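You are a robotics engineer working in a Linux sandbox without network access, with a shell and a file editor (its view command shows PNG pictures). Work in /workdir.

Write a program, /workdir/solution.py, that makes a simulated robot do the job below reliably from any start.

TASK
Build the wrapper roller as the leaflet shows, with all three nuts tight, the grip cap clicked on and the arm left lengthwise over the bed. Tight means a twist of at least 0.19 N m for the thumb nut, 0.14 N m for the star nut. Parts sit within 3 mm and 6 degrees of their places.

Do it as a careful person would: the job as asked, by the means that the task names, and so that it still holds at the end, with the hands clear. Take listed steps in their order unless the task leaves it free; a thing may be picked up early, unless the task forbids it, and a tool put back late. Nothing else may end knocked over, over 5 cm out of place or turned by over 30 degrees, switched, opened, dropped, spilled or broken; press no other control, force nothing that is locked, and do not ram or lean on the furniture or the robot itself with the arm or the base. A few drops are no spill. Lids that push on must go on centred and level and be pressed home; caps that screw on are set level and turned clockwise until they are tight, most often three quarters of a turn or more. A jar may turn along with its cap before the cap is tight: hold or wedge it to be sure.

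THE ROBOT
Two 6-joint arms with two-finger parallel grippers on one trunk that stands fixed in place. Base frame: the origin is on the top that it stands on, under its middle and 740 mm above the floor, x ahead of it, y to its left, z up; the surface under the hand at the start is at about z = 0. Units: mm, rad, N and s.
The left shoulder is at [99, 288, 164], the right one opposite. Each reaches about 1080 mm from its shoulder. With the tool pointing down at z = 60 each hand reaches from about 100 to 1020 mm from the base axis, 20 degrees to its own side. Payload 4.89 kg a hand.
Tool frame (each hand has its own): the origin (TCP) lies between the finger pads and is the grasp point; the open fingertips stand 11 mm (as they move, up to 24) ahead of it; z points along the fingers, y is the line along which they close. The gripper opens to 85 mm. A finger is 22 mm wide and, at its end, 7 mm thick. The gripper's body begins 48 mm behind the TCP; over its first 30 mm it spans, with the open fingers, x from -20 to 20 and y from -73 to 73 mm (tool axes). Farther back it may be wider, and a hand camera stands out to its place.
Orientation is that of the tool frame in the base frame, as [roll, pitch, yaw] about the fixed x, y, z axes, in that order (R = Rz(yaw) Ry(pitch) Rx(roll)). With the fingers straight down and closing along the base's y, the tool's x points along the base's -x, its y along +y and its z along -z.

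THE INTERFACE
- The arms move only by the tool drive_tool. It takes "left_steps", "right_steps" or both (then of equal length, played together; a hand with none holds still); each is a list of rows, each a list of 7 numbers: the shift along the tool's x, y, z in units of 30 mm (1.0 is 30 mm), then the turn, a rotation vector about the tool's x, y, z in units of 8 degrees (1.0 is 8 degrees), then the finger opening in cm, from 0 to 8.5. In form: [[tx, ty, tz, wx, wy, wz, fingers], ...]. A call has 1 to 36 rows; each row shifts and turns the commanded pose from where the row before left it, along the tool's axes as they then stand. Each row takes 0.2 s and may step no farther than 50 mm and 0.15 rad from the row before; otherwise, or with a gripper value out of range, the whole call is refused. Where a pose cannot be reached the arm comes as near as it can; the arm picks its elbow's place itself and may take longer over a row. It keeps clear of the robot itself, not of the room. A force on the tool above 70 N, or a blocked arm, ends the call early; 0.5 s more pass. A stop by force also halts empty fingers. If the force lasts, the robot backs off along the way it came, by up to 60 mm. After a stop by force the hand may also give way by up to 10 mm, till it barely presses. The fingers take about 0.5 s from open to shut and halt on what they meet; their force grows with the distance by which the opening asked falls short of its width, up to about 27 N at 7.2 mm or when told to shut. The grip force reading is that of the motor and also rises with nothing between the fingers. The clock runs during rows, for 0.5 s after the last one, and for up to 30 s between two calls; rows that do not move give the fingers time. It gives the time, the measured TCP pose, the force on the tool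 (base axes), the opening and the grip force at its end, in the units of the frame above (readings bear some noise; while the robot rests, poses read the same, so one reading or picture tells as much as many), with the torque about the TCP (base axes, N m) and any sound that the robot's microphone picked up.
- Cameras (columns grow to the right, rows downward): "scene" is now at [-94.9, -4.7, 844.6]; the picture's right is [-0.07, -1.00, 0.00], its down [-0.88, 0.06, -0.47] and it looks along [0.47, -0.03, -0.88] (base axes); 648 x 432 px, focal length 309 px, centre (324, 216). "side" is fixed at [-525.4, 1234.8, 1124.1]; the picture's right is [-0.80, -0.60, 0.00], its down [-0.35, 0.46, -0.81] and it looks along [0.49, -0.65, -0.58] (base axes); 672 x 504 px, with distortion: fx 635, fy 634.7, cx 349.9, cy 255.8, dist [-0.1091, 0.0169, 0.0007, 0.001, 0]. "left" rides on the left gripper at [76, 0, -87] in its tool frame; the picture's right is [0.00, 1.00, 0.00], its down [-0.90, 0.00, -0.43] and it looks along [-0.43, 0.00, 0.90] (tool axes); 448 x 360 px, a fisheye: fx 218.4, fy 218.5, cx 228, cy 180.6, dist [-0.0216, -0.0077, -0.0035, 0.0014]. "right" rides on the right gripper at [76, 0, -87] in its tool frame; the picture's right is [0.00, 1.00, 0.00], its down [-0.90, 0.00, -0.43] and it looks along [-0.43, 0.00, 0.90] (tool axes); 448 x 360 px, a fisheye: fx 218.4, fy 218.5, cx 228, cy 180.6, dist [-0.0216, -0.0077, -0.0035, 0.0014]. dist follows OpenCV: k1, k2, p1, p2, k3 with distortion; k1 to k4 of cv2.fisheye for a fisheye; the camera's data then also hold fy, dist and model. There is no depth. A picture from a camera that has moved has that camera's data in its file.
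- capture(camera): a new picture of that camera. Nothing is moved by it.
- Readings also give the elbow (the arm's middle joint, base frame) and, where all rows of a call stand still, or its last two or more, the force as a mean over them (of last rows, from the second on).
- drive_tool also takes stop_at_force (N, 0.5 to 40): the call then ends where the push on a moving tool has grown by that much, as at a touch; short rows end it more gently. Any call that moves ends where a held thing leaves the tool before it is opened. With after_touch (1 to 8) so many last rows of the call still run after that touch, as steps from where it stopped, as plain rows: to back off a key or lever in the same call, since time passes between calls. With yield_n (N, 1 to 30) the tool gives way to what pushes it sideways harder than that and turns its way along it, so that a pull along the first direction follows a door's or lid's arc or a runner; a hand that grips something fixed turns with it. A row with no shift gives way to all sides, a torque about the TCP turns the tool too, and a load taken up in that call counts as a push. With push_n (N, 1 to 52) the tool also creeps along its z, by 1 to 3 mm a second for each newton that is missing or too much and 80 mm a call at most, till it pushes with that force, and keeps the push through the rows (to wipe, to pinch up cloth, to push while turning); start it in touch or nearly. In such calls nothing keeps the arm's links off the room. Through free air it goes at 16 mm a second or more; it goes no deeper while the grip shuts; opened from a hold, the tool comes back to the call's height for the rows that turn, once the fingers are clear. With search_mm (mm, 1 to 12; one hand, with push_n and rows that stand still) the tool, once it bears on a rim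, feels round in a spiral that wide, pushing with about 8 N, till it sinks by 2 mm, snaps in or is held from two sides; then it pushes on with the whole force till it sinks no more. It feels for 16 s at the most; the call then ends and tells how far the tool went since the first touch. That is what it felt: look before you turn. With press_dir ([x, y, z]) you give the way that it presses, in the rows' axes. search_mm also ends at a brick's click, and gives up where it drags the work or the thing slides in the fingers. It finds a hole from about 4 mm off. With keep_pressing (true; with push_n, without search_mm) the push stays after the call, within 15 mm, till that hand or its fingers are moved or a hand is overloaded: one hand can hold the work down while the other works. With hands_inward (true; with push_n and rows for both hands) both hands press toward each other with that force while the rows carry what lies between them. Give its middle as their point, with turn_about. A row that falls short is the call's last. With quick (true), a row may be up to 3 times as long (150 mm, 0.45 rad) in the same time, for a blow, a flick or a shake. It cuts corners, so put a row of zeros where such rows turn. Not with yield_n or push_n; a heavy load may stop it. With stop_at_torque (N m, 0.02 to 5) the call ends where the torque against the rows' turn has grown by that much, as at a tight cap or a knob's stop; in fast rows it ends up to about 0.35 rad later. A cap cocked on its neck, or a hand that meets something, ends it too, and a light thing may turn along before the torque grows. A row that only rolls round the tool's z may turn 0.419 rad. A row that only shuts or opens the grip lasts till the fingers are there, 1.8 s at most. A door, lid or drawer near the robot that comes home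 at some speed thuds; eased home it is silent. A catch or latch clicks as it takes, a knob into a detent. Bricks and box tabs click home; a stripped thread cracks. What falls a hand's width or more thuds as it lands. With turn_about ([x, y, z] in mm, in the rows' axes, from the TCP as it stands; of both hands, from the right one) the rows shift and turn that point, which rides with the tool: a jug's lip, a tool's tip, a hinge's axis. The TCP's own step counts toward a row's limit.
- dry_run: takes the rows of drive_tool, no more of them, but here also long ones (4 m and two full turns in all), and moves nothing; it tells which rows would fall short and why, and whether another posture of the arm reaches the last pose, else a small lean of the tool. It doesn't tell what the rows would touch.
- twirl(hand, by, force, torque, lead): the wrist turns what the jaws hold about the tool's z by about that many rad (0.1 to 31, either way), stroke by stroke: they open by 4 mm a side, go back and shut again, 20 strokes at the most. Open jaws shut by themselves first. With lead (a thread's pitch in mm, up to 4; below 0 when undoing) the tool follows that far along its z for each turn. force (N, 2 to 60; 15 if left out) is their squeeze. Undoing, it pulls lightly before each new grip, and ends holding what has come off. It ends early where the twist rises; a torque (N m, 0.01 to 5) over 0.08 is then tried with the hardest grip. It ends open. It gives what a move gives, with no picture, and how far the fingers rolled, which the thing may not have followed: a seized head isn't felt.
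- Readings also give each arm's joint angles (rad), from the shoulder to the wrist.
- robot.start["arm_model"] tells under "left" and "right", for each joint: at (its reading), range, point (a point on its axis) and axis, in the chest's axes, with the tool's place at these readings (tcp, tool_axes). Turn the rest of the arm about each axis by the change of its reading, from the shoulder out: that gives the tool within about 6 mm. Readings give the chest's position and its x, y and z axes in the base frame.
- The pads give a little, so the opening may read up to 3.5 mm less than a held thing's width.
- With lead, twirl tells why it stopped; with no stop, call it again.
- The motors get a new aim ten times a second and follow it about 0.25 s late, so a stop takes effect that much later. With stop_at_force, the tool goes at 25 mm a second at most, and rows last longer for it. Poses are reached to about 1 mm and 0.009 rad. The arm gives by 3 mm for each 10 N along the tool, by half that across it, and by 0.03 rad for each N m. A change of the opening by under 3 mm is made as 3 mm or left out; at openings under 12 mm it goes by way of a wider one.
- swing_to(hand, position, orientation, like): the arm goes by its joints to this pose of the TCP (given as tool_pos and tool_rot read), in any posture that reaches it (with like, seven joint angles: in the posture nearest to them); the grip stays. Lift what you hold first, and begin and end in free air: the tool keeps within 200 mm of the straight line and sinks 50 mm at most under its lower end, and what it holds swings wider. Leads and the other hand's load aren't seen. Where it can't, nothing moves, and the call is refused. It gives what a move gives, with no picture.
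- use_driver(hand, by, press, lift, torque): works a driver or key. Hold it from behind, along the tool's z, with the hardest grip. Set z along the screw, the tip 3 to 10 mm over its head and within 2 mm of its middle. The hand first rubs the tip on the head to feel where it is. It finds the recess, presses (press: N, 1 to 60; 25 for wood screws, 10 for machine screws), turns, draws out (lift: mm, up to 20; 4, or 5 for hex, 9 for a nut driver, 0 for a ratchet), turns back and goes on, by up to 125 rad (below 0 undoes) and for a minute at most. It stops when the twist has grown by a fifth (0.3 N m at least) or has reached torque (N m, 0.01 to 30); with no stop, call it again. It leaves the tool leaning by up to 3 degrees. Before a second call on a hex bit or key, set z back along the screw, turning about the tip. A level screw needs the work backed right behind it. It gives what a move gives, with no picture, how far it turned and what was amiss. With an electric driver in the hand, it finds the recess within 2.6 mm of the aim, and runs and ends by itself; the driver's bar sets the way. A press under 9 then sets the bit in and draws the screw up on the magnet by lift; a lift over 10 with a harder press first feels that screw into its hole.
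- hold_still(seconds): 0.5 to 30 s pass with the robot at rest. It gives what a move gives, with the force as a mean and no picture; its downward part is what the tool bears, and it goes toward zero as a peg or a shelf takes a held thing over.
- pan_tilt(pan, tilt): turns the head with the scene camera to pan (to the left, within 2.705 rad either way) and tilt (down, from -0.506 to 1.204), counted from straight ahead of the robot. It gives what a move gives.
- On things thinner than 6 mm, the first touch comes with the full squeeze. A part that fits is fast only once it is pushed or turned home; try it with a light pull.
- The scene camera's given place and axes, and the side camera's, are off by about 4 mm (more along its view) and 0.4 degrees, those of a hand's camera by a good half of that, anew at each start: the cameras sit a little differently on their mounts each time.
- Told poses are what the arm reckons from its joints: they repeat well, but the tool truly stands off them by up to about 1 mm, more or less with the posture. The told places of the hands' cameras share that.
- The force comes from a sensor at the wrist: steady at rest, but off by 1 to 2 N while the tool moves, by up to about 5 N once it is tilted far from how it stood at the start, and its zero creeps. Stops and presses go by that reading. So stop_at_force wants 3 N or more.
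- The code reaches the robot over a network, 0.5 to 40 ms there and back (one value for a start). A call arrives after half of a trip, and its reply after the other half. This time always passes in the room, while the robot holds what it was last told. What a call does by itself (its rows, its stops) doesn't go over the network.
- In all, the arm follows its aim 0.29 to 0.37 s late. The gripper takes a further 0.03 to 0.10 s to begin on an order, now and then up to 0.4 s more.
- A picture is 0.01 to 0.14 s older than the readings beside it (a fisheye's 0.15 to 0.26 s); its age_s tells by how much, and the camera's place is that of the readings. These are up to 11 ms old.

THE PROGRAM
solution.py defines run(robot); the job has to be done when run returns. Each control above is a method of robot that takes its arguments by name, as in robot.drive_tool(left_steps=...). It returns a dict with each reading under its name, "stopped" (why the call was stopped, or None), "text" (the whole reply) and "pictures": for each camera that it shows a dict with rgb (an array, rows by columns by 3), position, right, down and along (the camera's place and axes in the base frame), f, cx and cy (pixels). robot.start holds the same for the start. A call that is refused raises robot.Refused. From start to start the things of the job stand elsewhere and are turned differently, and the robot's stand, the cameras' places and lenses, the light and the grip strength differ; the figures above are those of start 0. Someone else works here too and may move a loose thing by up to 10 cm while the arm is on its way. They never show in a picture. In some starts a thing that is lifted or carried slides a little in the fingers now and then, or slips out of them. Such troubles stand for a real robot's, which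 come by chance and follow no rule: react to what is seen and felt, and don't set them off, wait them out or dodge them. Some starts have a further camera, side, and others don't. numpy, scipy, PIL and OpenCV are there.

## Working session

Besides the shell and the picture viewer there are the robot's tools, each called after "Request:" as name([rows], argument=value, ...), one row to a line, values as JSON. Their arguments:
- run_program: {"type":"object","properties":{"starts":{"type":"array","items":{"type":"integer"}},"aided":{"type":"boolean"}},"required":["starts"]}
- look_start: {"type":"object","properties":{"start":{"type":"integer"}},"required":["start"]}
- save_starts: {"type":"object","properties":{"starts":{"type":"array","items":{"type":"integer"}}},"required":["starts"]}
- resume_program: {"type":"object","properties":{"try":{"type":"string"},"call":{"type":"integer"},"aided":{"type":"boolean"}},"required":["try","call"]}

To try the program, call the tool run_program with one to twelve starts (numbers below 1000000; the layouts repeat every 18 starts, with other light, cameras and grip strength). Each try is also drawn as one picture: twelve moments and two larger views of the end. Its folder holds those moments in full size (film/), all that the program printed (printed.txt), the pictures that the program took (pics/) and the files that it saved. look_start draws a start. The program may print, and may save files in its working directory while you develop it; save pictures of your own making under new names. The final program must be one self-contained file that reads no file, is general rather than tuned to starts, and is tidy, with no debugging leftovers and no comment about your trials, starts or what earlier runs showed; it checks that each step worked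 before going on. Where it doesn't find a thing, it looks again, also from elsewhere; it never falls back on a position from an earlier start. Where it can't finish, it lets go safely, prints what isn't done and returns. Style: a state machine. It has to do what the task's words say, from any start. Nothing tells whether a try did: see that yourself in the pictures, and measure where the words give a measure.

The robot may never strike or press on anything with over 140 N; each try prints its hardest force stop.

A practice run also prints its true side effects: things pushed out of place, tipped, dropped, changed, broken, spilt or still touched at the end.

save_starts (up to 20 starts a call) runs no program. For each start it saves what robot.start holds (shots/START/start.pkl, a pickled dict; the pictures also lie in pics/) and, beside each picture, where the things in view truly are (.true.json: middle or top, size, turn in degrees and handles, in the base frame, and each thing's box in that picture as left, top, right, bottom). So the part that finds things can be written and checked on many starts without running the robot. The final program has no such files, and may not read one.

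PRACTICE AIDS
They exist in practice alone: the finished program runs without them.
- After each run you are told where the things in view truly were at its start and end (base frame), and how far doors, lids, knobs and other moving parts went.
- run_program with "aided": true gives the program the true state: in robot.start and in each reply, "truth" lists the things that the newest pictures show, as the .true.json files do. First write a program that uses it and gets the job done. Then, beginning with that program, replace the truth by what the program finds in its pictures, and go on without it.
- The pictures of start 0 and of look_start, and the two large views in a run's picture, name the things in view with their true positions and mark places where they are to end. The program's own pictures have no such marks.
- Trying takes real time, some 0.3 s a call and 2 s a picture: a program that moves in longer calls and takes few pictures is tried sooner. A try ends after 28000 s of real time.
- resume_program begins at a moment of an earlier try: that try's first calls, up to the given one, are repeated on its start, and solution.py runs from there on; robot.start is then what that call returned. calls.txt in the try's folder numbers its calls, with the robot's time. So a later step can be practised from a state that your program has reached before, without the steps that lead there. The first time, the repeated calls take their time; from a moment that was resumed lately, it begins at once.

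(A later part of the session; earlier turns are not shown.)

Request:
run_program(starts=[108,109,111,112,113,115,116,124,122,123])

```text
start 108: the program ran to its end; ended at 1372 s after 679 calls; force stops 0; side effects: none; picture: runs/041_start108/film.png
truly, at the start (base frame, mm): roller bed middle [408.0, 29.0, 30.0], turned -86.0 degrees; swing arm middle [216.0, 24.0, 61.0], turned -92.0 degrees; brass collar middle [325.0, 274.0, 4.0], turned -171.0 degrees; brass collar middle [490.0, 347.0, 4.0], turned -50.0 degrees; brass collar middle [417.0, 461.0, 4.0], turned 170.0 degrees; bearing block middle [261.0, 300.0, 13.0], turned -173.0 degrees; bearing cover middle [317.0, 399.0, 5.0], turned 28.0 degrees; bearing block middle [549.0, 383.0, 13.0], turned -52.0 degrees; bearing cover middle [256.0, 466.0, 5.0], turned -112.0 degrees; dough wiper middle [289.0, -455.0, 13.0], turned -11.0 degrees; steel drum middle [471.0, -303.0, 27.0], turned 15.0 degrees; wooden grip middle [426.0, 394.0, 38.0], turned 149.0 degrees; thumb nut middle [251.0, -265.0, 8.0], turned 74.0 degrees; thumb nut middle [378.0, -307.0, 8.0], turned 61.0 degrees; star nut middle [183.0, -291.0, 9.0], turned -158.0 degrees; grip cap middle [235.0, 394.0, 8.0], turned 74.0 degrees
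truly, at the end (base frame, mm): roller bed middle [408.0, 29.0, 30.0], turned -86.0 degrees; swing arm middle [411.0, 39.0, 68.0], turned -86.0 degrees; brass collar middle [420.0, -105.0, 36.0], turned -140.0 degrees; brass collar middle [397.0, 183.0, 14.0], turned -43.0 degrees; brass collar middle [397.0, 184.0, 44.0], turned 72.0 degrees; bearing block middle [401.0, 132.0, 34.0], turned -86.0 degrees; bearing cover middle [400.0, 131.0, 53.0], turned -86.0 degrees; bearing block middle [416.0, -53.0, 34.0], turned 94.0 degrees; bearing cover middle [415.0, -53.0, 53.0], turned 94.0 degrees; dough wiper middle [438.0, 41.0, 45.0], turned 95.0 degrees; steel drum middle [409.0, 39.0, 30.0], turned 4.0 degrees; wooden grip middle [419.0, -105.0, 78.0], turned 86.0 degrees; thumb nut middle [437.0, -52.0, 66.0], turned 143.0 degrees; thumb nut middle [423.0, 134.0, 65.0], turned 19.0 degrees; star nut middle [397.0, 183.0, 57.0], turned -69.0 degrees; grip cap middle [419.0, -105.0, 124.0], turned 34.0 degrees
PICK: something has slipped out of the right hand
CARRY: something has slipped out of the left hand
The wrapper roller is built.

start 109: the program ran to its end; ended at 851 s after 448 calls; force stops 0; side effects: none; picture: runs/041_start109/film.png
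truly, at the start (base frame, mm): roller bed middle [365.0, -122.0, 30.0], turned -86.0 degrees; swing arm middle [213.0, -161.0, 61.0], turned -90.0 degrees; brass collar middle [416.0, 218.0, 4.0], turned -31.0 degrees; brass collar middle [243.0, 164.0, 4.0], turned -163.0 degrees; brass collar middle [417.0, 150.0, 4.0], turned 119.0 degrees; bearing block middle [364.0, 170.0, 13.0], turned 127.0 degrees; bearing cover middle [481.0, 148.0, 5.0], turned 19.0 degrees; bearing cover middle [263.0, 237.0, 5.0], turned -119.0 degrees; dough wiper middle [120.0, -95.0, 13.0], turned 105.0 degrees; steel drum middle [493.0, -490.0, 27.0], turned 12.0 degrees; wooden grip middle [322.0, 348.0, 38.0], turned -172.0 degrees; thumb nut middle [286.0, -419.0, 8.0], turned 130.0 degrees; thumb nut middle [253.0, -512.0, 8.0], turned -113.0 degrees; star nut middle [313.0, -603.0, 9.0], turned 83.0 degrees; grip cap middle [143.0, 198.0, 8.0], turned 159.0 degrees; leaflet middle [574.0, -160.0, 133.0], turned -90.0 degrees
truly, at the end (base frame, mm): roller bed middle [365.0, -122.0, 30.0], turned -86.0 degrees; swing arm middle [369.0, -112.0, 68.0], turned -85.0 degrees; brass collar middle [354.0, 33.0, 44.0], turned -71.0 degrees; brass collar middle [353.0, 32.0, 14.0], turned -174.0 degrees; brass collar middle [417.0, 150.0, 4.0], turned 119.0 degrees; bearing block middle [359.0, -19.0, 34.0], turned 95.0 degrees; bearing cover middle [374.0, -204.0, 53.0], turned -85.0 degrees; bearing block middle [374.0, -204.0, 34.0], turned 95.0 degrees; bearing cover middle [359.0, -19.0, 53.0], turned 94.0 degrees; dough wiper middle [396.0, -109.0, 45.0], turned 95.0 degrees; steel drum middle [367.0, -111.0, 30.0], turned 5.0 degrees; wooden grip middle [322.0, 348.0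, 38.0], turned -172.0 degrees; thumb nut middle [286.0, -419.0, 8.0], turned 130.0 degrees; thumb nut middle [380.0, -17.0, 65.0], turned 30.0 degrees; star nut middle [353.0, 33.0, 57.0], turned -115.0 degrees; grip cap middle [143.0, 198.0, 8.0], turned 159.0 degrees
PICK: the fingers closed to 0 mm on the collar
PICK: the left arm has no clear way
PICK: the left arm has no clear way
PICK: the left arm has no clear way
PICK: the left arm has no clear way
PICK: the left arm has no clear way
PICK: the left arm has no clear way
PICK: the left arm has no clear way
PICK: the left arm has no clear way
PICK: the left arm has no clear way
Not done: outer thumb nut, handle collar, grip, grip cap, swing arm along the bed

start 111: the program ran to its end; ended at 1145 s after 586 calls; force stops 0; side effects: none; picture: runs/041_start111/film.png
truly, at the start (base frame, mm): roller bed middle [402.0, -65.0, 30.0], turned -93.0 degrees; swing arm middle [254.0, -30.0, 61.0], turned -91.0 degrees; brass collar middle [189.0, 295.0, 4.0], turned 80.0 degrees; brass collar middle [523.0, 245.0, 4.0], turned 6.0 degrees; brass collar middle [464.0, 196.0, 4.0], turned -76.0 degrees; bearing block middle [358.0, 198.0, 13.0], turned -156.0 degrees; bearing cover middle [317.0, 245.0, 5.0], turned -72.0 degrees; bearing block middle [396.0, 272.0, 13.0], turned 62.0 degrees; bearing cover middle [129.0, 210.0, 5.0], turned 114.0 degrees; dough wiper middle [304.0, -468.0, 13.0], turned 114.0 degrees; steel drum middle [489.0, -396.0, 27.0], turned -17.0 degrees; wooden grip middle [500.0, 305.0, 38.0], turned 39.0 degrees; thumb nut middle [327.0, -298.0, 8.0], turned 20.0 degrees; thumb nut middle [321.0, -357.0, 8.0], turned 107.0 degrees; star nut middle [371.0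, -440.0, 9.0], turned 89.0 degrees; grip cap middle [241.0, 397.0, 8.0], turned 179.0 degrees
truly, at the end (base frame, mm): roller bed middle [402.0, -65.0, 30.0], turned -93.0 degrees; swing arm middle [406.0, -56.0, 68.0], turned -92.0 degrees; brass collar middle [410.0, 90.0, 14.0], turned 60.0 degrees; brass collar middle [410.0, 90.0, 44.0], turned 33.0 degrees; brass collar middle [397.0, -199.0, 36.0], turned -84.0 degrees; bearing block middle [400.0, -147.0, 34.0], turned -92.0 degrees; bearing cover middle [400.0, -147.0, 53.0], turned -93.0 degrees; bearing block middle [408.0, 38.0, 34.0], turned 88.0 degrees; bearing cover middle [407.0, 38.0, 53.0], turned 87.0 degrees; dough wiper middle [434.0, -56.0, 45.0], turned -92.0 degrees; steel drum middle [404.0, -54.0, 30.0], turned -3.0 degrees; wooden grip middle [397.0, -199.0, 78.0], turned -10.0 degrees; thumb nut middle [429.0, 37.0, 65.0], turned 69.0 degrees; thumb nut middle [421.0, -148.0, 66.0], turned -176.0 degrees; star nut middle [410.0, 90.0, 57.0], turned 168.0 degrees; grip cap middle [397.0, -199.0, 124.0], turned 110.0 degrees
PICK: the fingers closed to 0 mm on the collar
The wrapper roller is built.

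start 112: the program ran to its end; ended at 2207 s after 4366 calls; force stops 0; side effects: none; picture: runs/041_start112/film.png
truly, at the start (base frame, mm): roller bed middle [365.0, 76.0, 30.0], turned -92.0 degrees; swing arm middle [169.0, 100.0, 61.0], turned -96.0 degrees; brass collar middle [333.0, 571.0, 4.0], turned -61.0 degrees; brass collar middle [342.0, 482.0, 4.0], turned 109.0 degrees; brass collar middle [199.0, 303.0, 4.0], turned 168.0 degrees; bearing block middle [422.0, 313.0, 13.0], turned -28.0 degrees; bearing cover middle [569.0, 450.0, 5.0], turned 154.0 degrees; bearing block middle [404.0, 488.0, 13.0], turned 24.0 degrees; bearing cover middle [274.0, 552.0, 5.0], turned 160.0 degrees; dough wiper middle [117.0, -234.0, 13.0], turned 104.0 degrees; steel drum middle [461.0, -244.0, 27.0], turned 11.0 degrees; wooden grip middle [318.0, 318.0, 38.0], turned 115.0 degrees; thumb nut middle [306.0, -152.0, 8.0], turned -121.0 degrees; thumb nut middle [366.0, -219.0, 8.0], turned 83.0 degrees; star nut middle [313.0, -394.0, 9.0], turned -111.0 degrees; grip cap middle [269.0, 388.0, 8.0], turned 5.0 degrees
truly, at the end (base frame, mm): roller bed middle [365.0, 76.0, 30.0], turned -92.0 degrees; swing arm middle [370.0, 85.0, 68.0], turned -91.0 degrees; brass collar middle [370.0, 230.0, 14.0], turned -153.0 degrees; brass collar middle [342.0, 482.0, 4.0], turned 109.0 degrees; bearing block middle [364.0, -8.0, 35.0], turned -91.0 degrees; bearing cover middle [569.0, 450.0, 5.0], turned 154.0 degrees; bearing block middle [369.0, 179.0, 34.0], turned -92.0 degrees; bearing cover middle [274.0, 552.0, 5.0], turned 160.0 degrees; dough wiper middle [147.0, -318.0, 13.0], turned 105.0 degrees; steel drum middle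 [461.0, -244.0, 27.0], turned 11.0 degrees; wooden grip middle [318.0, 318.0, 38.0], turned 115.0 degrees; thumb nut middle [306.0, -152.0, 8.0], turned -121.0 degrees; thumb nut middle [366.0, -219.0, 8.0], turned 83.0 degrees; star nut middle [370.0, 231.0, 57.0], turned -2.0 degrees; grip cap middle [269.0, 388.0, 8.0], turned 5.0 degrees; bamboo basket middle [290.0, -685.0, 28.0], turned -50.0 degrees
PICK: the wiper is no longer where it was
PLAN: no hand can take the wiper
PLAN: no hand can take the wiper
PLAN: no hand can take the wiper
PLAN: no hand can take the wiper
PLAN: no hand can take the wiper
PLAN: no hand can take the wiper
PLAN: no hand can take the wiper
PLAN: no hand can take the wiper
Not done: wiper, drum, inner cover, outer cover, inner thumb nut, outer thumb nut, handle collar, grip, grip cap, swing arm along the bed

start 113: the program ran to its end; ended at 1167 s after 584 calls; force stops 0; side effects: none; picture: runs/041_start113/film.png
truly, at the start (base frame, mm): roller bed middle [411.0, -18.0, 30.0], turned -87.0 degrees; swing arm middle [263.0, -61.0, 61.0], turned -90.0 degrees; brass collar middle [435.0, 257.0, 4.0], turned -63.0 degrees; brass collar middle [595.0, 244.0, 4.0], turned 72.0 degrees; brass collar middle [599.0, 315.0, 4.0], turned 24.0 degrees; bearing block middle [193.0, -72.0, 13.0], turned -159.0 degrees; bearing cover middle [164.0, 107.0, 5.0], turned 120.0 degrees; bearing block middle [187.0, 165.0, 13.0], turned 90.0 degrees; bearing cover middle [341.0, 247.0, 5.0], turned -107.0 degrees; dough wiper middle [205.0, -328.0, 13.0], turned 92.0 degrees; steel drum middle [474.0, -423.0, 27.0], turned 15.0 degrees; wooden grip middle [403.0, 430.0, 38.0], turned -148.0 degrees; thumb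 nut middle [334.0, -302.0, 8.0], turned -62.0 degrees; thumb nut middle [408.0, -280.0, 8.0], turned 57.0 degrees; star nut middle [374.0, -424.0, 9.0], turned -36.0 degrees; grip cap middle [331.0, 372.0, 8.0], turned -90.0 degrees
truly, at the end (base frame, mm): roller bed middle [411.0, -18.0, 30.0], turned -87.0 degrees; swing arm middle [414.0, -9.0, 68.0], turned -87.0 degrees; brass collar middle [404.0, 137.0, 14.0], turned -94.0 degrees; brass collar middle [418.0, -154.0, 36.0], turned -38.0 degrees; brass collar middle [404.0, 136.0, 44.0], turned -7.0 degrees; bearing block middle [407.0, 85.0, 34.0], turned -87.0 degrees; bearing cover middle [406.0, 85.0, 53.0], turned 92.0 degrees; bearing block middle [416.0, -101.0, 34.0], turned 93.0 degrees; bearing cover middle [416.0, -101.0, 53.0], turned 92.0 degrees; dough wiper middle [441.0, -8.0, 45.0], turned 93.0 degrees; steel drum middle [412.0, -9.0, 30.0], turned 3.0 degrees; wooden grip middle [417.0, -154.0, 78.0], turned 132.0 degrees; thumb nut middle [437.0, -100.0, 66.0], turned 2.0 degrees; thumb nut middle [428.0, 85.0, 65.0], turned 143.0 degrees; star nut middle [404.0, 137.0, 57.0], turned 68.0 degrees; grip cap middle [418.0, -153.0, 124.0], turned -147.0 degrees
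The wrapper roller is built.

start 115: the program ran to its end; ended at 736 s after 414 calls; force stops 0; side effects: none; picture: runs/041_start115/film.png
truly, at the start (base frame, mm): roller bed middle [415.0, -60.0, 30.0], turned -90.0 degrees; swing arm middle [221.0, -71.0, 61.0], turned -75.0 degrees; brass collar middle [341.0, 302.0, 4.0], turned -173.0 degrees; brass collar middle [345.0, 418.0, 4.0], turned -34.0 degrees; brass collar middle [445.0, 361.0, 4.0], turned -105.0 degrees; bearing block middle [184.0, 129.0, 13.0], turned 46.0 degrees; bearing cover middle [548.0, 253.0, 5.0], turned -37.0 degrees; bearing block middle [491.0, 371.0, 13.0], turned 171.0 degrees; bearing cover middle [474.0, 171.0, 5.0], turned 65.0 degrees; dough wiper middle [210.0, -419.0, 13.0], turned -96.0 degrees; steel drum middle [495.0, -392.0, 27.0], turned 7.0 degrees; wooden grip middle [417.0, 250.0, 38.0], turned -170.0 degrees; thumb nut middle [358.0, -288.0, 8.0], turned 113.0 degrees; thumb nut middle [281.0, -311.0, 8.0], turned 149.0 degrees; star nut middle [365.0, -531.0, 9.0], turned -112.0 degrees; grip cap middle [250.0, 187.0, 8.0], turned 92.0 degrees
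truly, at the end (base frame, mm): roller bed middle [415.0, -60.0, 30.0], turned -90.0 degrees; swing arm middle [418.0, -50.0, 68.0], turned -90.0 degrees; brass collar middle [414.0, 95.0, 44.0], turned 173.0 degrees; brass collar middle [345.0, 418.0, 4.0], turned -34.0 degrees; brass collar middle [415.0, 95.0, 14.0], turned -142.0 degrees; bearing block middle [415.0, 44.0, 34.0], turned 90.0 degrees; bearing cover middle [548.0, 253.0, 5.0], turned -37.0 degrees; bearing block middle [415.0, -143.0, 34.0], turned 90.0 degrees; bearing cover middle [474.0, 171.0, 5.0], turned 65.0 degrees; dough wiper middle [446.0, -49.0, 45.0], turned 90.0 degrees; steel drum middle [415.0, -45.0, 38.0], turned 7.0 degrees; wooden grip middle [417.0, 250.0, 38.0], turned -170.0 degrees; thumb nut middle [358.0, -288.0, 8.0], turned 113.0 degrees; thumb nut middle [281.0, -311.0, 8.0], turned 149.0 degrees; star nut middle [415.0, 95.0, 57.0], turned 0.0 degrees; grip cap middle [250.0, 187.0, 8.0], turned 92.0 degrees
VERIFY: the drum is not at its seat
PLAN: no hand can take the drum
PLAN: no hand can take the drum
PLAN: no hand can take the drum
PLAN: no hand can take the drum
PLAN: no hand can take the drum
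PLAN: no hand can take the drum
PLAN: no hand can take the drum
PLAN: no hand can take the drum
Not done: drum, inner cover, outer cover, inner thumb nut, outer thumb nut, handle collar, grip, grip cap, swing arm along the bed

start 116: the program ran to its end; ended at 1149 s after 550 calls; force stops 0; side effects: none; picture: runs/041_start116/film.png
truly, at the start (base frame, mm): roller bed middle [410.0, -49.0, 30.0], turned -89.0 degrees; swing arm middle [213.0, -58.0, 61.0], turned -82.0 degrees; brass collar middle [434.0, 419.0, 4.0], turned 139.0 degrees; brass collar middle [462.0, 234.0, 4.0], turned 104.0 degrees; brass collar middle [186.0, 233.0, 4.0], turned 85.0 degrees; bearing block middle [502.0, 292.0, 13.0], turned -22.0 degrees; bearing cover middle [293.0, 175.0, 5.0], turned 99.0 degrees; bearing block middle [236.0, 225.0, 13.0], turned -113.0 degrees; bearing cover middle [290.0, 268.0, 5.0], turned 147.0 degrees; dough wiper middle [306.0, -294.0, 13.0], turned 169.0 degrees; steel drum middle [493.0, -409.0, 27.0], turned 9.0 degrees; wooden grip middle [566.0, 227.0, 38.0], turned -6.0 degrees; thumb nut middle [328.0, -357.0, 8.0], turned -26.0 degrees; thumb nut middle [413.0, -332.0, 8.0], turned -65.0 degrees; star nut middle [365.0, -481.0, 9.0], turned -119.0 degrees; grip cap middle [466.0, 340.0, 8.0], turned -21.0 degrees
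truly, at the end (base frame, mm): roller bed middle [410.0, -50.0, 30.0], turned -89.0 degrees; swing arm middle [414.0, -41.0, 68.0], turned -89.0 degrees; brass collar middle [408.0, 105.0, 44.0], turned 65.0 degrees; brass collar middle [413.0, -186.0, 36.0], turned 55.0 degrees; brass collar middle [409.0, 105.0, 14.0], turned 112.0 degrees; bearing block middle [410.0, 53.0, 34.0], turned -89.0 degrees; bearing cover middle [412.0, -133.0, 53.0], turned 90.0 degrees; bearing block middle [413.0, -133.0, 34.0], turned -89.0 degrees; bearing cover middle [409.0, 53.0, 53.0], turned 92.0 degrees; dough wiper middle [441.0, -40.0, 45.0], turned -89.0 degrees; steel drum middle [412.0, -40.0, 30.0], turned 1.0 degrees; wooden grip middle [413.0, -185.0, 78.0], turned -20.0 degrees; thumb nut middle [434.0, -133.0, 66.0], turned 53.0 degrees; thumb nut middle [431.0, 53.0, 65.0], turned 18.0 degrees; star nut middle [408.0, 105.0, 57.0], turned -57.0 degrees; grip cap middle [413.0, -185.0, 124.0], turned -79.0 degrees
The wrapper roller is built.

start 124: the program ran to its end; ended at 788 s after 427 calls; force stops 0; side effects: none; picture: runs/041_start124/film.png
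truly, at the start (base frame, mm): roller bed middle [401.0, -59.0, 30.0], turned -91.0 degrees; swing arm middle [219.0, -75.0, 61.0], turned -96.0 degrees; brass collar middle [522.0, 221.0, 4.0], turned -5.0 degrees; brass collar middle [46.0, 96.0, 4.0], turned 157.0 degrees; brass collar middle [305.0, 199.0, 4.0], turned -166.0 degrees; bearing block middle [138.0, 81.0, 13.0], turned 74.0 degrees; bearing cover middle [473.0, 410.0, 5.0], turned -67.0 degrees; bearing block middle [422.0, 225.0, 13.0], turned 103.0 degrees; bearing cover middle [237.0, 268.0, 5.0], turned -132.0 degrees; dough wiper middle [206.0, -312.0, 13.0], turned -34.0 degrees; steel drum middle [509.0, -413.0, 27.0], turned -11.0 degrees; wooden grip middle [344.0, 272.0, 38.0], turned 151.0 degrees; thumb nut middle [326.0, -302.0, 8.0], turned -138.0 degrees; thumb nut middle [431.0, -388.0, 8.0], turned -92.0 degrees; star nut middle [268.0, -422.0, 9.0], turned -120.0 degrees; grip cap middle [296.0, 388.0, 8.0], turned 172.0 degrees
truly, at the end (base frame, mm): roller bed middle [401.0, -59.0, 30.0], turned -91.0 degrees; swing arm middle [404.0, -50.0, 68.0], turned -91.0 degrees; brass collar middle [522.0, 221.0, 4.0], turned -5.0 degrees; brass collar middle [403.0, 96.0, 14.0], turned -144.0 degrees; brass collar middle [403.0, 96.0, 44.0], turned 126.0 degrees; bearing block middle [401.0, -142.0, 34.0], turned 89.0 degrees; bearing cover middle [473.0, 410.0, 5.0], turned -67.0 degrees; bearing block middle [402.0, 44.0, 34.0], turned 90.0 degrees; bearing cover middle [237.0, 268.0, 5.0], turned -132.0 degrees; dough wiper middle [432.0, -49.0, 45.0], turned 90.0 degrees; steel drum middle [402.0, -44.0, 38.0], turned 5.0 degrees; wooden grip middle [344.0, 272.0, 38.0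], turned 151.0 degrees; thumb nut middle [326.0, -302.0, 8.0], turned -138.0 degrees; thumb nut middle [431.0, -388.0, 8.0], turned -92.0 degrees; star nut middle [403.0, 96.0, 57.0], turned 3.0 degrees; grip cap middle [296.0, 388.0, 8.0], turned 172.0 degrees
PICK: something has slipped out of the left hand
VERIFY: the drum is not at its seat
PLAN: no hand can take the drum
PLAN: no hand can take the drum
PLAN: no hand can take the drum
PLAN: no hand can take the drum
PLAN: no hand can take the drum
PLAN: no hand can take the drum
PLAN: no hand can take the drum
PLAN: no hand can take the drum
Not done: drum, inner cover, outer cover, inner thumb nut, outer thumb nut, handle collar, grip, grip cap, swing arm along the bed

start 122: the program ran to its end; ended at 1332 s after 674 calls; force stops 0; side effects: none; picture: runs/041_start122/film.png
truly, at the start (base frame, mm): roller bed middle [302.0, -53.0, 30.0], turned -92.0 degrees; swing arm middle [133.0, -94.0, 61.0], turned -83.0 degrees; brass collar middle [141.0, 105.0, 4.0], turned -96.0 degrees; brass collar middle [98.0, 213.0, 4.0], turned -130.0 degrees; brass collar middle [331.0, 420.0, 4.0], turned -94.0 degrees; bearing block middle [35.0, 125.0, 13.0], turned -119.0 degrees; bearing cover middle [247.0, 374.0, 5.0], turned 103.0 degrees; bearing block middle [293.0, 187.0, 13.0], turned -143.0 degrees; bearing cover middle [358.0, 277.0, 5.0], turned -54.0 degrees; dough wiper middle [283.0, -462.0, 13.0], turned -32.0 degrees; steel drum middle [429.0, -410.0, 27.0], turned 19.0 degrees; wooden grip middle [474.0, 334.0, 38.0], turned 61.0 degrees; thumb nut middle [230.0, -363.0, 8.0], turned -100.0 degrees; thumb nut middle [172.0, -324.0, 8.0], turned -135.0 degrees; star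 nut middle [150.0, -508.0, 9.0], turned 90.0 degrees; grip cap middle [22.0, 262.0, 8.0], turned -123.0 degrees
truly, at the end (base frame, mm): roller bed middle [302.0, -53.0, 30.0], turned -92.0 degrees; swing arm middle [305.0, -45.0, 68.0], turned -92.0 degrees; brass collar middle [306.0, 101.0, 44.0], turned -127.0 degrees; brass collar middle [298.0, -189.0, 36.0], turned -100.0 degrees; brass collar middle [307.0, 102.0, 14.0], turned 169.0 degrees; bearing block middle [300.0, -136.0, 34.0], turned -92.0 degrees; bearing cover middle [300.0, -137.0, 53.0], turned 88.0 degrees; bearing block middle [305.0, 49.0, 34.0], turned -92.0 degrees; bearing cover middle [305.0, 50.0, 53.0], turned -92.0 degrees; dough wiper middle [332.0, -45.0, 45.0], turned 88.0 degrees; steel drum middle [302.0, -44.0, 30.0], turned 178.0 degrees; wooden grip middle [298.0, -189.0, 78.0], turned 52.0 degrees; thumb nut middle [327.0, 49.0, 65.0], turned -18.0 degrees; thumb nut middle [322.0, -137.0, 66.0], turned -117.0 degrees; star nut middle [306.0, 102.0, 57.0], turned -117.0 degrees; grip cap middle [298.0, -189.0, 124.0], turned 178.0 degrees
PICK: the wiper is no longer where it was
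The wrapper roller is built.

start 123: the program ran to its end; ended at 1092 s after 550 calls; force stops 0; side effects: none; picture: runs/041_start123/film.png
truly, at the start (base frame, mm): roller bed middle [401.0, -270.0, 30.0], turned -89.0 degrees; swing arm middle [221.0, -274.0, 61.0], turned -79.0 degrees; brass collar middle [345.0, 117.0, 4.0], turned -80.0 degrees; brass collar middle [474.0, -5.0, 4.0], turned 34.0 degrees; brass collar middle [563.0, 96.0, 4.0], turned 83.0 degrees; bearing block middle [77.0, -98.0, 13.0], turned 62.0 degrees; bearing cover middle [60.0, -162.0, 5.0], turned 177.0 degrees; bearing block middle [476.0, 144.0, 13.0], turned 63.0 degrees; bearing cover middle [261.0, -18.0, 5.0], turned 1.0 degrees; dough wiper middle [274.0, -593.0, 13.0], turned -50.0 degrees; steel drum middle [534.0, -603.0, 27.0], turned -15.0 degrees; wooden grip middle [399.0, 44.0, 38.0], turned 23.0 degrees; thumb nut middle [420.0, -518.0, 8.0], turned -82.0 degrees; thumb nut middle [453.0, -598.0, 8.0], turned -167.0 degrees; star nut middle [323.0, -691.0, 9.0], turned 174.0 degrees; grip cap middle [245.0, 168.0, 8.0], turned -112.0 degrees
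truly, at the end (base frame, mm): roller bed middle [400.0, -270.0, 30.0], turned -89.0 degrees; swing arm middle [403.0, -261.0, 68.0], turned -89.0 degrees; brass collar middle [398.0, -115.0, 14.0], turned -138.0 degrees; brass collar middle [401.0, -405.0, 36.0], turned -36.0 degrees; brass collar middle [397.0, -115.0, 44.0], turned 67.0 degrees; bearing block middle [402.0, -353.0, 34.0], turned 91.0 degrees; bearing cover middle [398.0, -167.0, 53.0], turned -90.0 degrees; bearing block middle [399.0, -168.0, 34.0], turned 91.0 degrees; bearing cover middle [402.0, -353.0, 53.0], turned -89.0 degrees; dough wiper middle [430.0, -260.0, 45.0], turned 91.0 degrees; steel drum middle [400.0, -260.0, 30.0], turned 1.0 degrees; wooden grip middle [403.0, -406.0, 78.0], turned -38.0 degrees; thumb nut middle [423.0, -353.0, 66.0], turned 15.0 degrees; thumb nut middle [420.0, -167.0, 65.0], turned -70.0 degrees; star nut middle [397.0, -115.0, 57.0], turned 3.0 degrees; grip cap middle [402.0, -405.0, 124.0], turned 168.0 degrees
The wrapper roller is built.
```

```bash
cd /workdir; ls runs/041_start115 runs/041_start115/film; ls runs/041_start115/pics | tail -50 | tr '\n' ' '; sed -n 1,5p runs/041_start115/calls.txt; cat pics.py; cat mk.py
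```

```text
runs/041_start115:
calls.txt
film
film.png
pics
printed.txt
solution.py

runs/041_start115/film:
00_0s.png
01_26s.png
02_62s.png
03_96s.png
04_137s.png
05_175s.png
06_232s.png
07_295s.png
08_372s.png
09_470s.png
10_616s.png
11_736s.png
357_right.json 357_right.png 363_right.json 363_right.png 366_right.json 366_right.png 370_right.json 370_right.png 376_right.json 376_right.png 379_right.json 379_right.png 382_right.json 382_right.png 389_right.json 389_right.png 392_right.json 392_right.png 395_right.json 395_right.png 401_right.json 401_right.png 404_right.json 404_right.png 407_right.json 407_right.png 414_right.json 414_right.png 417_right.json 417_right.png 420_right.json 420_right.png 426_right.json 426_right.png 429_right.json 429_right.png 433_right.json 433_right.png 439_right.json 439_right.png 442_right.json 442_right.png 445_right.json 445_right.png 451_right.json 451_right.png 454_right.json 454_right.png 458_right.json 458_right.png 1 2.3 s drive_tool
2 4.1 s drive_tool
3 4.1 s dry_run
4 8.3 s drive_tool
5 8.3 s dry_run
# pics.py RUN call call ... [full] : crops of the pictures taken at these calls
import sys,glob,cv2,numpy as np
run=glob.glob(f'runs/{sys.argv[1]}*')[0]
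fs=sorted((f for f in glob.glob(run+'/pics/*.png') if 'left' in f or 'right' in f),key=lambda f:int(f.split('/')[-1].split('_')[0]))
caps=[int(l.split()[0]) for l in open(run+'/calls.txt') if l.split()[-1]=='capture']
m=dict(zip(caps[::-1],fs[::-1]))
ims=[cv2.imread(m[min(m,key=lambda c:abs(c-int(i)))]) for i in sys.argv[2:] if i!='full']
ims=[i if 'full' in sys.argv else cv2.resize(i[125:255,163:293],None,fx=2.4,fy=2.4,interpolation=cv2.INTER_CUBIC) for i in ims]
n=min(3 if 'full' in sys.argv else 4,len(ims))
while len(ims)%n: ims.append(ims[0]*0)
cv2.imwrite('v/a.png',np.vstack([np.hstack(ims[i:i+n]) for i in range(0,len(ims),n)]))
"""mk.py [final] [stop=N] [snap=RUN:CALL[:STATE]] [exp=FILE]"""
import sys,glob,pickle,zlib,base64
A=dict((a.split('=')+[1])[:2] for a in sys.argv[1:])
src='\n\n\n'.join(open(f).read().strip('\n') for f in sorted(glob.glob('src/?_*.py')))+'\n'
def snaps(run):
    out=[]
    with open(run+'/snaps.pkl','rb') as f:
        while True:
            try: out.append(pickle.load(f))
            except EOFError: return out
if 'final' in A: src=''.join(l for l in src.splitlines(True) if not l.rstrip().endswith('#DEV'))
if 'final' not in A:
    extra=''
    if 'stop' in A: extra+=f"STOP_AT={A['stop']}\n"
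    if 'snap' in A:
        run,call,*st=A['snap'].split(':'); run=glob.glob(f'runs/{run}*')[0]
        d=[d for d in snaps(run) if d['n']==int(call) and (not st or d['state']==st[0])][0]
        print(run,d['state'],d['n'],'step',d['todo'][:1])
        extra+=f"SNAP={base64.b64encode(zlib.compress(pickle.dumps(d)))!r}\n"
    if 'exp' in A: extra+=open(A['exp']).read()+'\n'
    src+=open('dev/hooks.py').read().replace('#EXTRA\n',extra)
open('solution.py','w').write(src); compile(src,'solution.py','exec')
```

View /workdir/runs/041_start115/film.png

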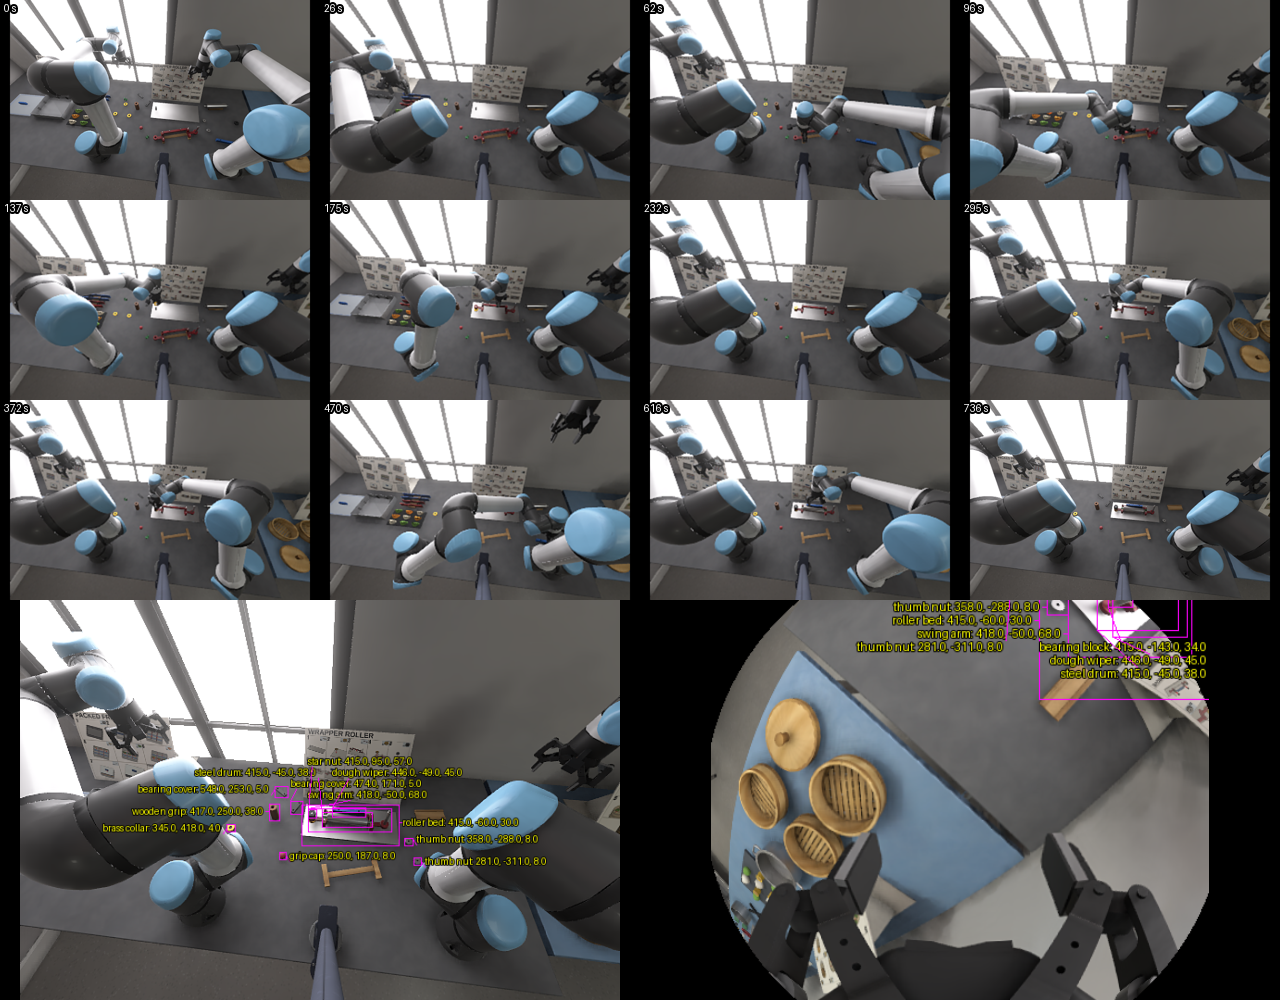

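View /workdir/runs/041_start109/film.png

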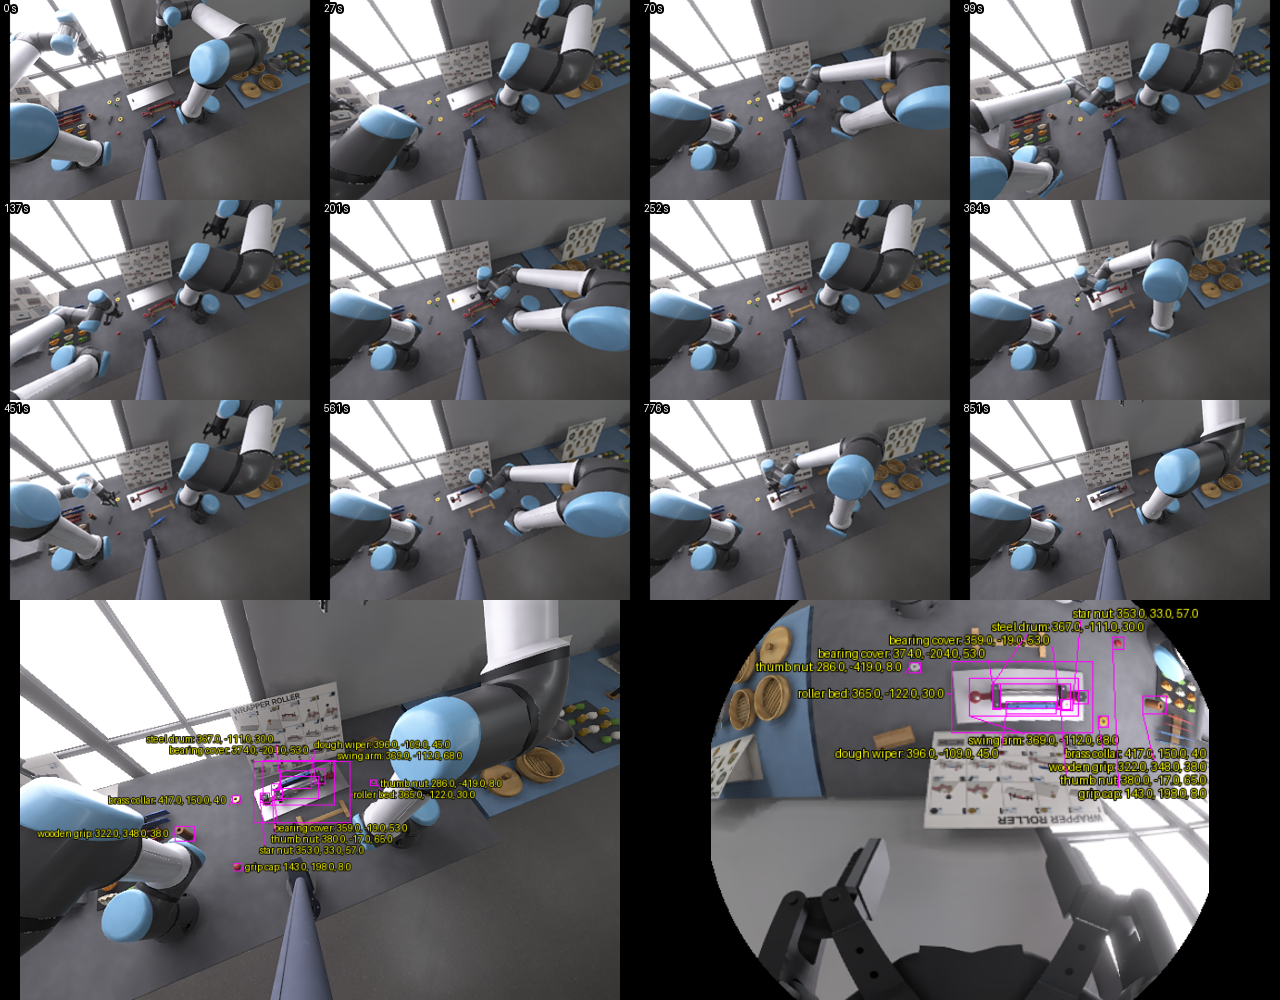

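```bash
cd /workdir; for s in 115 124; do grep capture runs/041_start$s/calls.txt | tail -42 | head -22 | awk '{printf "%s@%s ",$1,$2}'; echo; done; tail -75 runs/041_start109/calls.txt | awk '{printf "%s:%s ",$1,$4}'; cat lib.py | head -60; cat dryplan.py; ls runs/041_start115/pics | tail -70 | head -22 | tr '\n' ' '; cat runs/041_start115/pics/357_right.json
```

```text
217@414.3 223@424.6 228@429.7 232@435.5 237@447.4 243@457.9 262@469.7 266@474.9 271@487.2 277@496.1 284@508.2 288@514.1 293@528.5 296@533.9 303@545.6 310@555.2 313@559.6 316@566.5 322@574.1 325@578.2 328@584.7 334@594.9 
248@467.3 251@471.7 256@479.5 263@491.7 267@497.6 271@504.9 277@515.3 285@530.8 289@536.4 293@545.9 299@554.9 306@566.6 310@572.8 315@587.6 318@593.3 323@599.8 326@604.3 329@611.1 335@618.8 338@622.9 341@629.4 347@639.7 
374:dry_run 375:dry_run 376:drive_tool 377:capture 378:drive_tool 379:drive_tool 380:drive_tool 381:capture 382:drive_tool 383:dry_run 384:drive_tool 385:drive_tool 386:capture 387:drive_tool 388:drive_tool 389:capture 390:drive_tool 391:drive_tool 392:drive_tool 393:drive_tool 394:drive_tool 395:drive_tool 396:drive_tool 397:drive_tool 398:drive_tool 399:drive_tool 400:drive_tool 401:drive_tool 402:drive_tool 403:drive_tool 404:drive_tool 405:drive_tool 406:drive_tool 407:drive_tool 408:drive_tool 409:drive_tool 410:drive_tool 411:drive_tool 412:drive_tool 413:drive_tool 414:drive_tool 415:drive_tool 416:drive_tool 417:drive_tool 418:drive_tool 419:drive_tool 420:drive_tool 421:drive_tool 422:drive_tool 423:drive_tool 424:drive_tool 425:drive_tool 426:dry_run 427:drive_tool 428:capture 429:dry_run 430:drive_tool 431:dry_run 432:dry_run 433:dry_run 434:dry_run 435:dry_run 436:dry_run 437:dry_run 438:dry_run 439:dry_run 440:dry_run 441:dry_run 442:dry_run 443:dry_run 444:dry_run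 445:dry_run 446:dry_run 447:dry_run 448:dry_run import glob,pickle,json,time,sys
exec('\n'.join(open(f).read() for f in sorted(glob.glob('/workdir/src/?_*.py'))))
np.set_printoptions(suppress=True, precision=2, linewidth=200)
NAME={'swing arm':'swing arm','collar':'brass collar','star nut':'star nut','bearing block':'bearing block','wiper':'dough wiper','drum':'steel drum','cover':'bearing cover','thumb nut':'thumb nut','grip':'wooden grip','cap':'grip cap'}
def truth(st):
    T={}
    for f in glob.glob(f'/workdir/shots/{st%18}/pics/*.true.json'):
        for t in json.load(open(f))['things']: T[(t['name'],tuple(t['centre']))]=t
    return list(T.values())
def six(p): return np.r_[p[:3,3],rotation_of(p)/DEG]
def snaps(run):
    out=[]
    with open(glob.glob(f'/workdir/runs/{run}*')[0]+'/snaps.pkl','rb') as f:
        while True:
            try: out.append(pickle.load(f))
            except EOFError: return out
def picture(run,n):
    f=glob.glob(f'/workdir/runs/{run}*/pics/{n:03d}_*.png')[0]
    d=json.load(open(f[:-4]+'.json')); d['rgb']=cv2.imread(f)[:,:,::-1].copy(); return d
def told_tool(p):
    t=np.eye(4); t[:3,:3]=Rotation.from_matrix(np.array([p[k] for k in('right','down','along')],float).T).as_matrix(); t[:3,3]=p['position']
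    return t@inverse(MOUNT)
def capture_at(run,call):
    run=glob.glob(f'/workdir/runs/{run}*')[0]
    fs=sorted((f for f in glob.glob(run+'/pics/*.png') if 'left' in f.split('/')[-1] or 'right' in f.split('/')[-1]),key=lambda f:int(f.split('/')[-1].split('_')[0]))
    caps=[int(l.split()[0]) for l in open(run+'/calls.txt') if l.split()[-1]=='capture']
    f=dict(zip(caps[::-1],fs[::-1]))[call]
    d=json.load(open(f[:-4]+'.json')); d['rgb']=cv2.imread(f)[:,:,::-1].copy(); d['side']=int('right' in f.split('/')[-1]); return d
def captures(run):
    return [int(l.split()[0]) for l in open(glob.glob(f'/workdir/runs/{run}*')[0]+'/calls.txt') if l.split()[-1]=='capture']
def view_at(run,call,d,opening=85):
    p=capture_at(run,call); return View(p,told_tool(p),opening,d['hands'][p['side']][0])
def overlay(view,shape,pose,region=None,size=160,least=40,text=''):
    pts=outline(view,shape,pose,region,density=0.8)[0]
    if len(pts)<3: pts=shape.at(pose).points()
    px=view.project(pts); c=(px.min(0)+px.max(0))/2; h=min(max(np.ptp(px,axis=0).max()/2*1.25,least),220); k=size/h
    M=np.array([[k,0,size-k*c[0]],[0,k,size-k*c[1]]])
    im=cv2.warpAffine(view.picture['rgb'][:,:,::-1],M,(2*size,2*size),flags=cv2.INTER_CUBIC)
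    for p in px@M[:,:2].T+M[:,2]: cv2.circle(im,(int(p[0]*8),int(p[1]*8)),4,(0,255,0),-1,cv2.LINE_AA,3)
    cv2.putText(im,text,(4,16),0,0.5,(0,255,255),1)
    return im
def sheet(ims,n=4):
    ims=list(ims)
    while len(ims)%n: ims.append(ims[0]*0)
    cv2.imwrite('/workdir/v/a.png',np.vstack([np.hstack(ims[i:i+n]) for i in range(0,len(ims),n)]))
# offline check of the planner on the true layouts
from lib import *
class Fake:
    class Refused(Exception): pass
    def __init__(s,st): s.start=pickle.load(open(f'shots/{st}/start.pkl','rb'))
    def dry_run(s,**k): return dict(text='every row is in reach')
def fake_follow(self,legs,speed=1): self.pose=legs[-1](1)
Hand.follow=fake_follow; Hand.look=lambda s:1
def setup(st):
    T=truth(st); job=Assembly(Fake(st)); b=job.bench
    t=[t for t in T if t['name']=='roller bed'][0]; b.bed=place(*t['centre'][:2],0,t['yaw']*DEG)@shift(-155); b.leaflet=place(t['centre'][0]+105,t['centre'][1]+10)
    for k in KINDS.values():
        for t in T:
            if t['name']==NAME[k.name]: b.loose.append(Part(k,place(*t['centre'][:2],0,(t['yaw']+90*(k.name=='drum'))*DEG)@k.first_rest()@shift(*((-146,-3,0) if k.name=='swing arm' else (0,0,0)))))
    job.surveyed=job.calibrated=True
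    if st in(1,14): b.all_loose(ARM)[0].pose={1:place(192,-23,12,-82*DEG),14:place(109,50,12,-80*DEG)}[st]
    for h in job.hands: h.pose=h.rest(45*DEG)
    return job
def one(job,out):
    b=job.bench; job.find()
    try:
        job.plan()
        h=job.hand; h.pose=b.seat(job.step)@job.goal@job.grasp; h.opening=job.width+8; h.draw_back((60,32,16),b.room(job.part))
        lean=round(tilt_of(job.part.pose@job.grasp@DOWN)/DEG)
        out.append(h.side[0]+(str(lean) if lean else '')+(f'g{job.gap:.0f}' if job.gap else ''))
        if abs(job.other(h).posture(job.other(h).pose)[0])/DEG//1 not in(44,45): out[-1]+='*' if job.other(h).pose[2,3]<500 else '^'
        if job.step.aside: job.part.pose=b.seat(job.todo.pop(0))@job.goal; job.part.score=2; out[-1]+='>'+str(job.part.middle()[:2].round().astype(int)).replace(' ',',').replace('[,','[').replace(',,',','); return None
        if job.part.kind.stand: b.stands[job.part.kind.name]=Shape(job.part.kind.stand).at(job.part.pose)
        return True
    except Setback as e:
        out.append('X('+job.step.name+':'+str(e)[:12]+')')
        b.loose.append(job.part); job.lost_at=None
        return False
def advance(job):
    b=job.bench; b.loose.remove(job.part)
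    if job.step.kind is ARM: b.arm=b.seat(job.step)
    b.fitted.append(job.todo.pop(0)); job.detours=0
if __name__=='__main__':
  for st in map(int,sys.argv[1:]):
    job=setup(st); t0=time.time(); out=[]; arm,=job.bench.all_loose(ARM)
    for hand in job.hands[::-1]:
        spots={fork:apply(arm.pose,(fork,0,FORK_TOP)) for fork in FORKS}; n=''
        forks=sorted(FORKS,key=lambda fork:abs(np.hypot(*(spots[fork]-hand.shoulder)[:2])-450))
        for rest,fork in itertools.product(job.rest_poses(job.other(hand),spots[forks[0]]),forks):
            job.use(hand,rest=rest); n+='^' if rest[2,3]>500 else '*' if abs(job.other(hand).posture(rest)[0])>1 else ''; k=len(list(job.look_at(spots[fork],((-135,0,80),(-90,20,170),(-45,0,80),(45,0,80),(90,-15,150),(135,0,80))))); n+='io'[fork>100]+str(k)
            if k>=4: break
        out.append(n)
    while job.todo:
        if one(job,out) is not None: advance(job)
    print(st,*out,round(time.time()-t0),flush=True)
304_left.json 304_left.png 309_left.json 309_left.png 316_left.json 316_left.png 323_right.json 323_right.png 327_right.json 327_right.png 333_right.json 333_right.png 336_right.json 336_right.png 343_right.json 343_right.png 351_right.json 351_right.png 354_right.json 354_right.png 357_right.json 357_right.png {"position": [374.1, 14.7, 226.7], "right": [0.8565, 0.5161, 0.0034], "down": [0.4652, -0.7748, 0.4281], "along": [0.2236, -0.3651, -0.9037], "f": 218.4, "cx": 228.0, "cy": 180.6, "fy": 218.5, "dist": [-0.0216, -0.0077, -0.0035, 0.0014], "model": "fisheye", "age_s": 0.225}
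```

```bash
cd /workdir; python3 pics.py 041_start115 284 288 293 296 303 310 313 316 322 full; cp v/a.png v/b.png; python3 pics.py 041_start124 299 306 310 315 318 323 326 329 335 full
```

```text
(no output)
```

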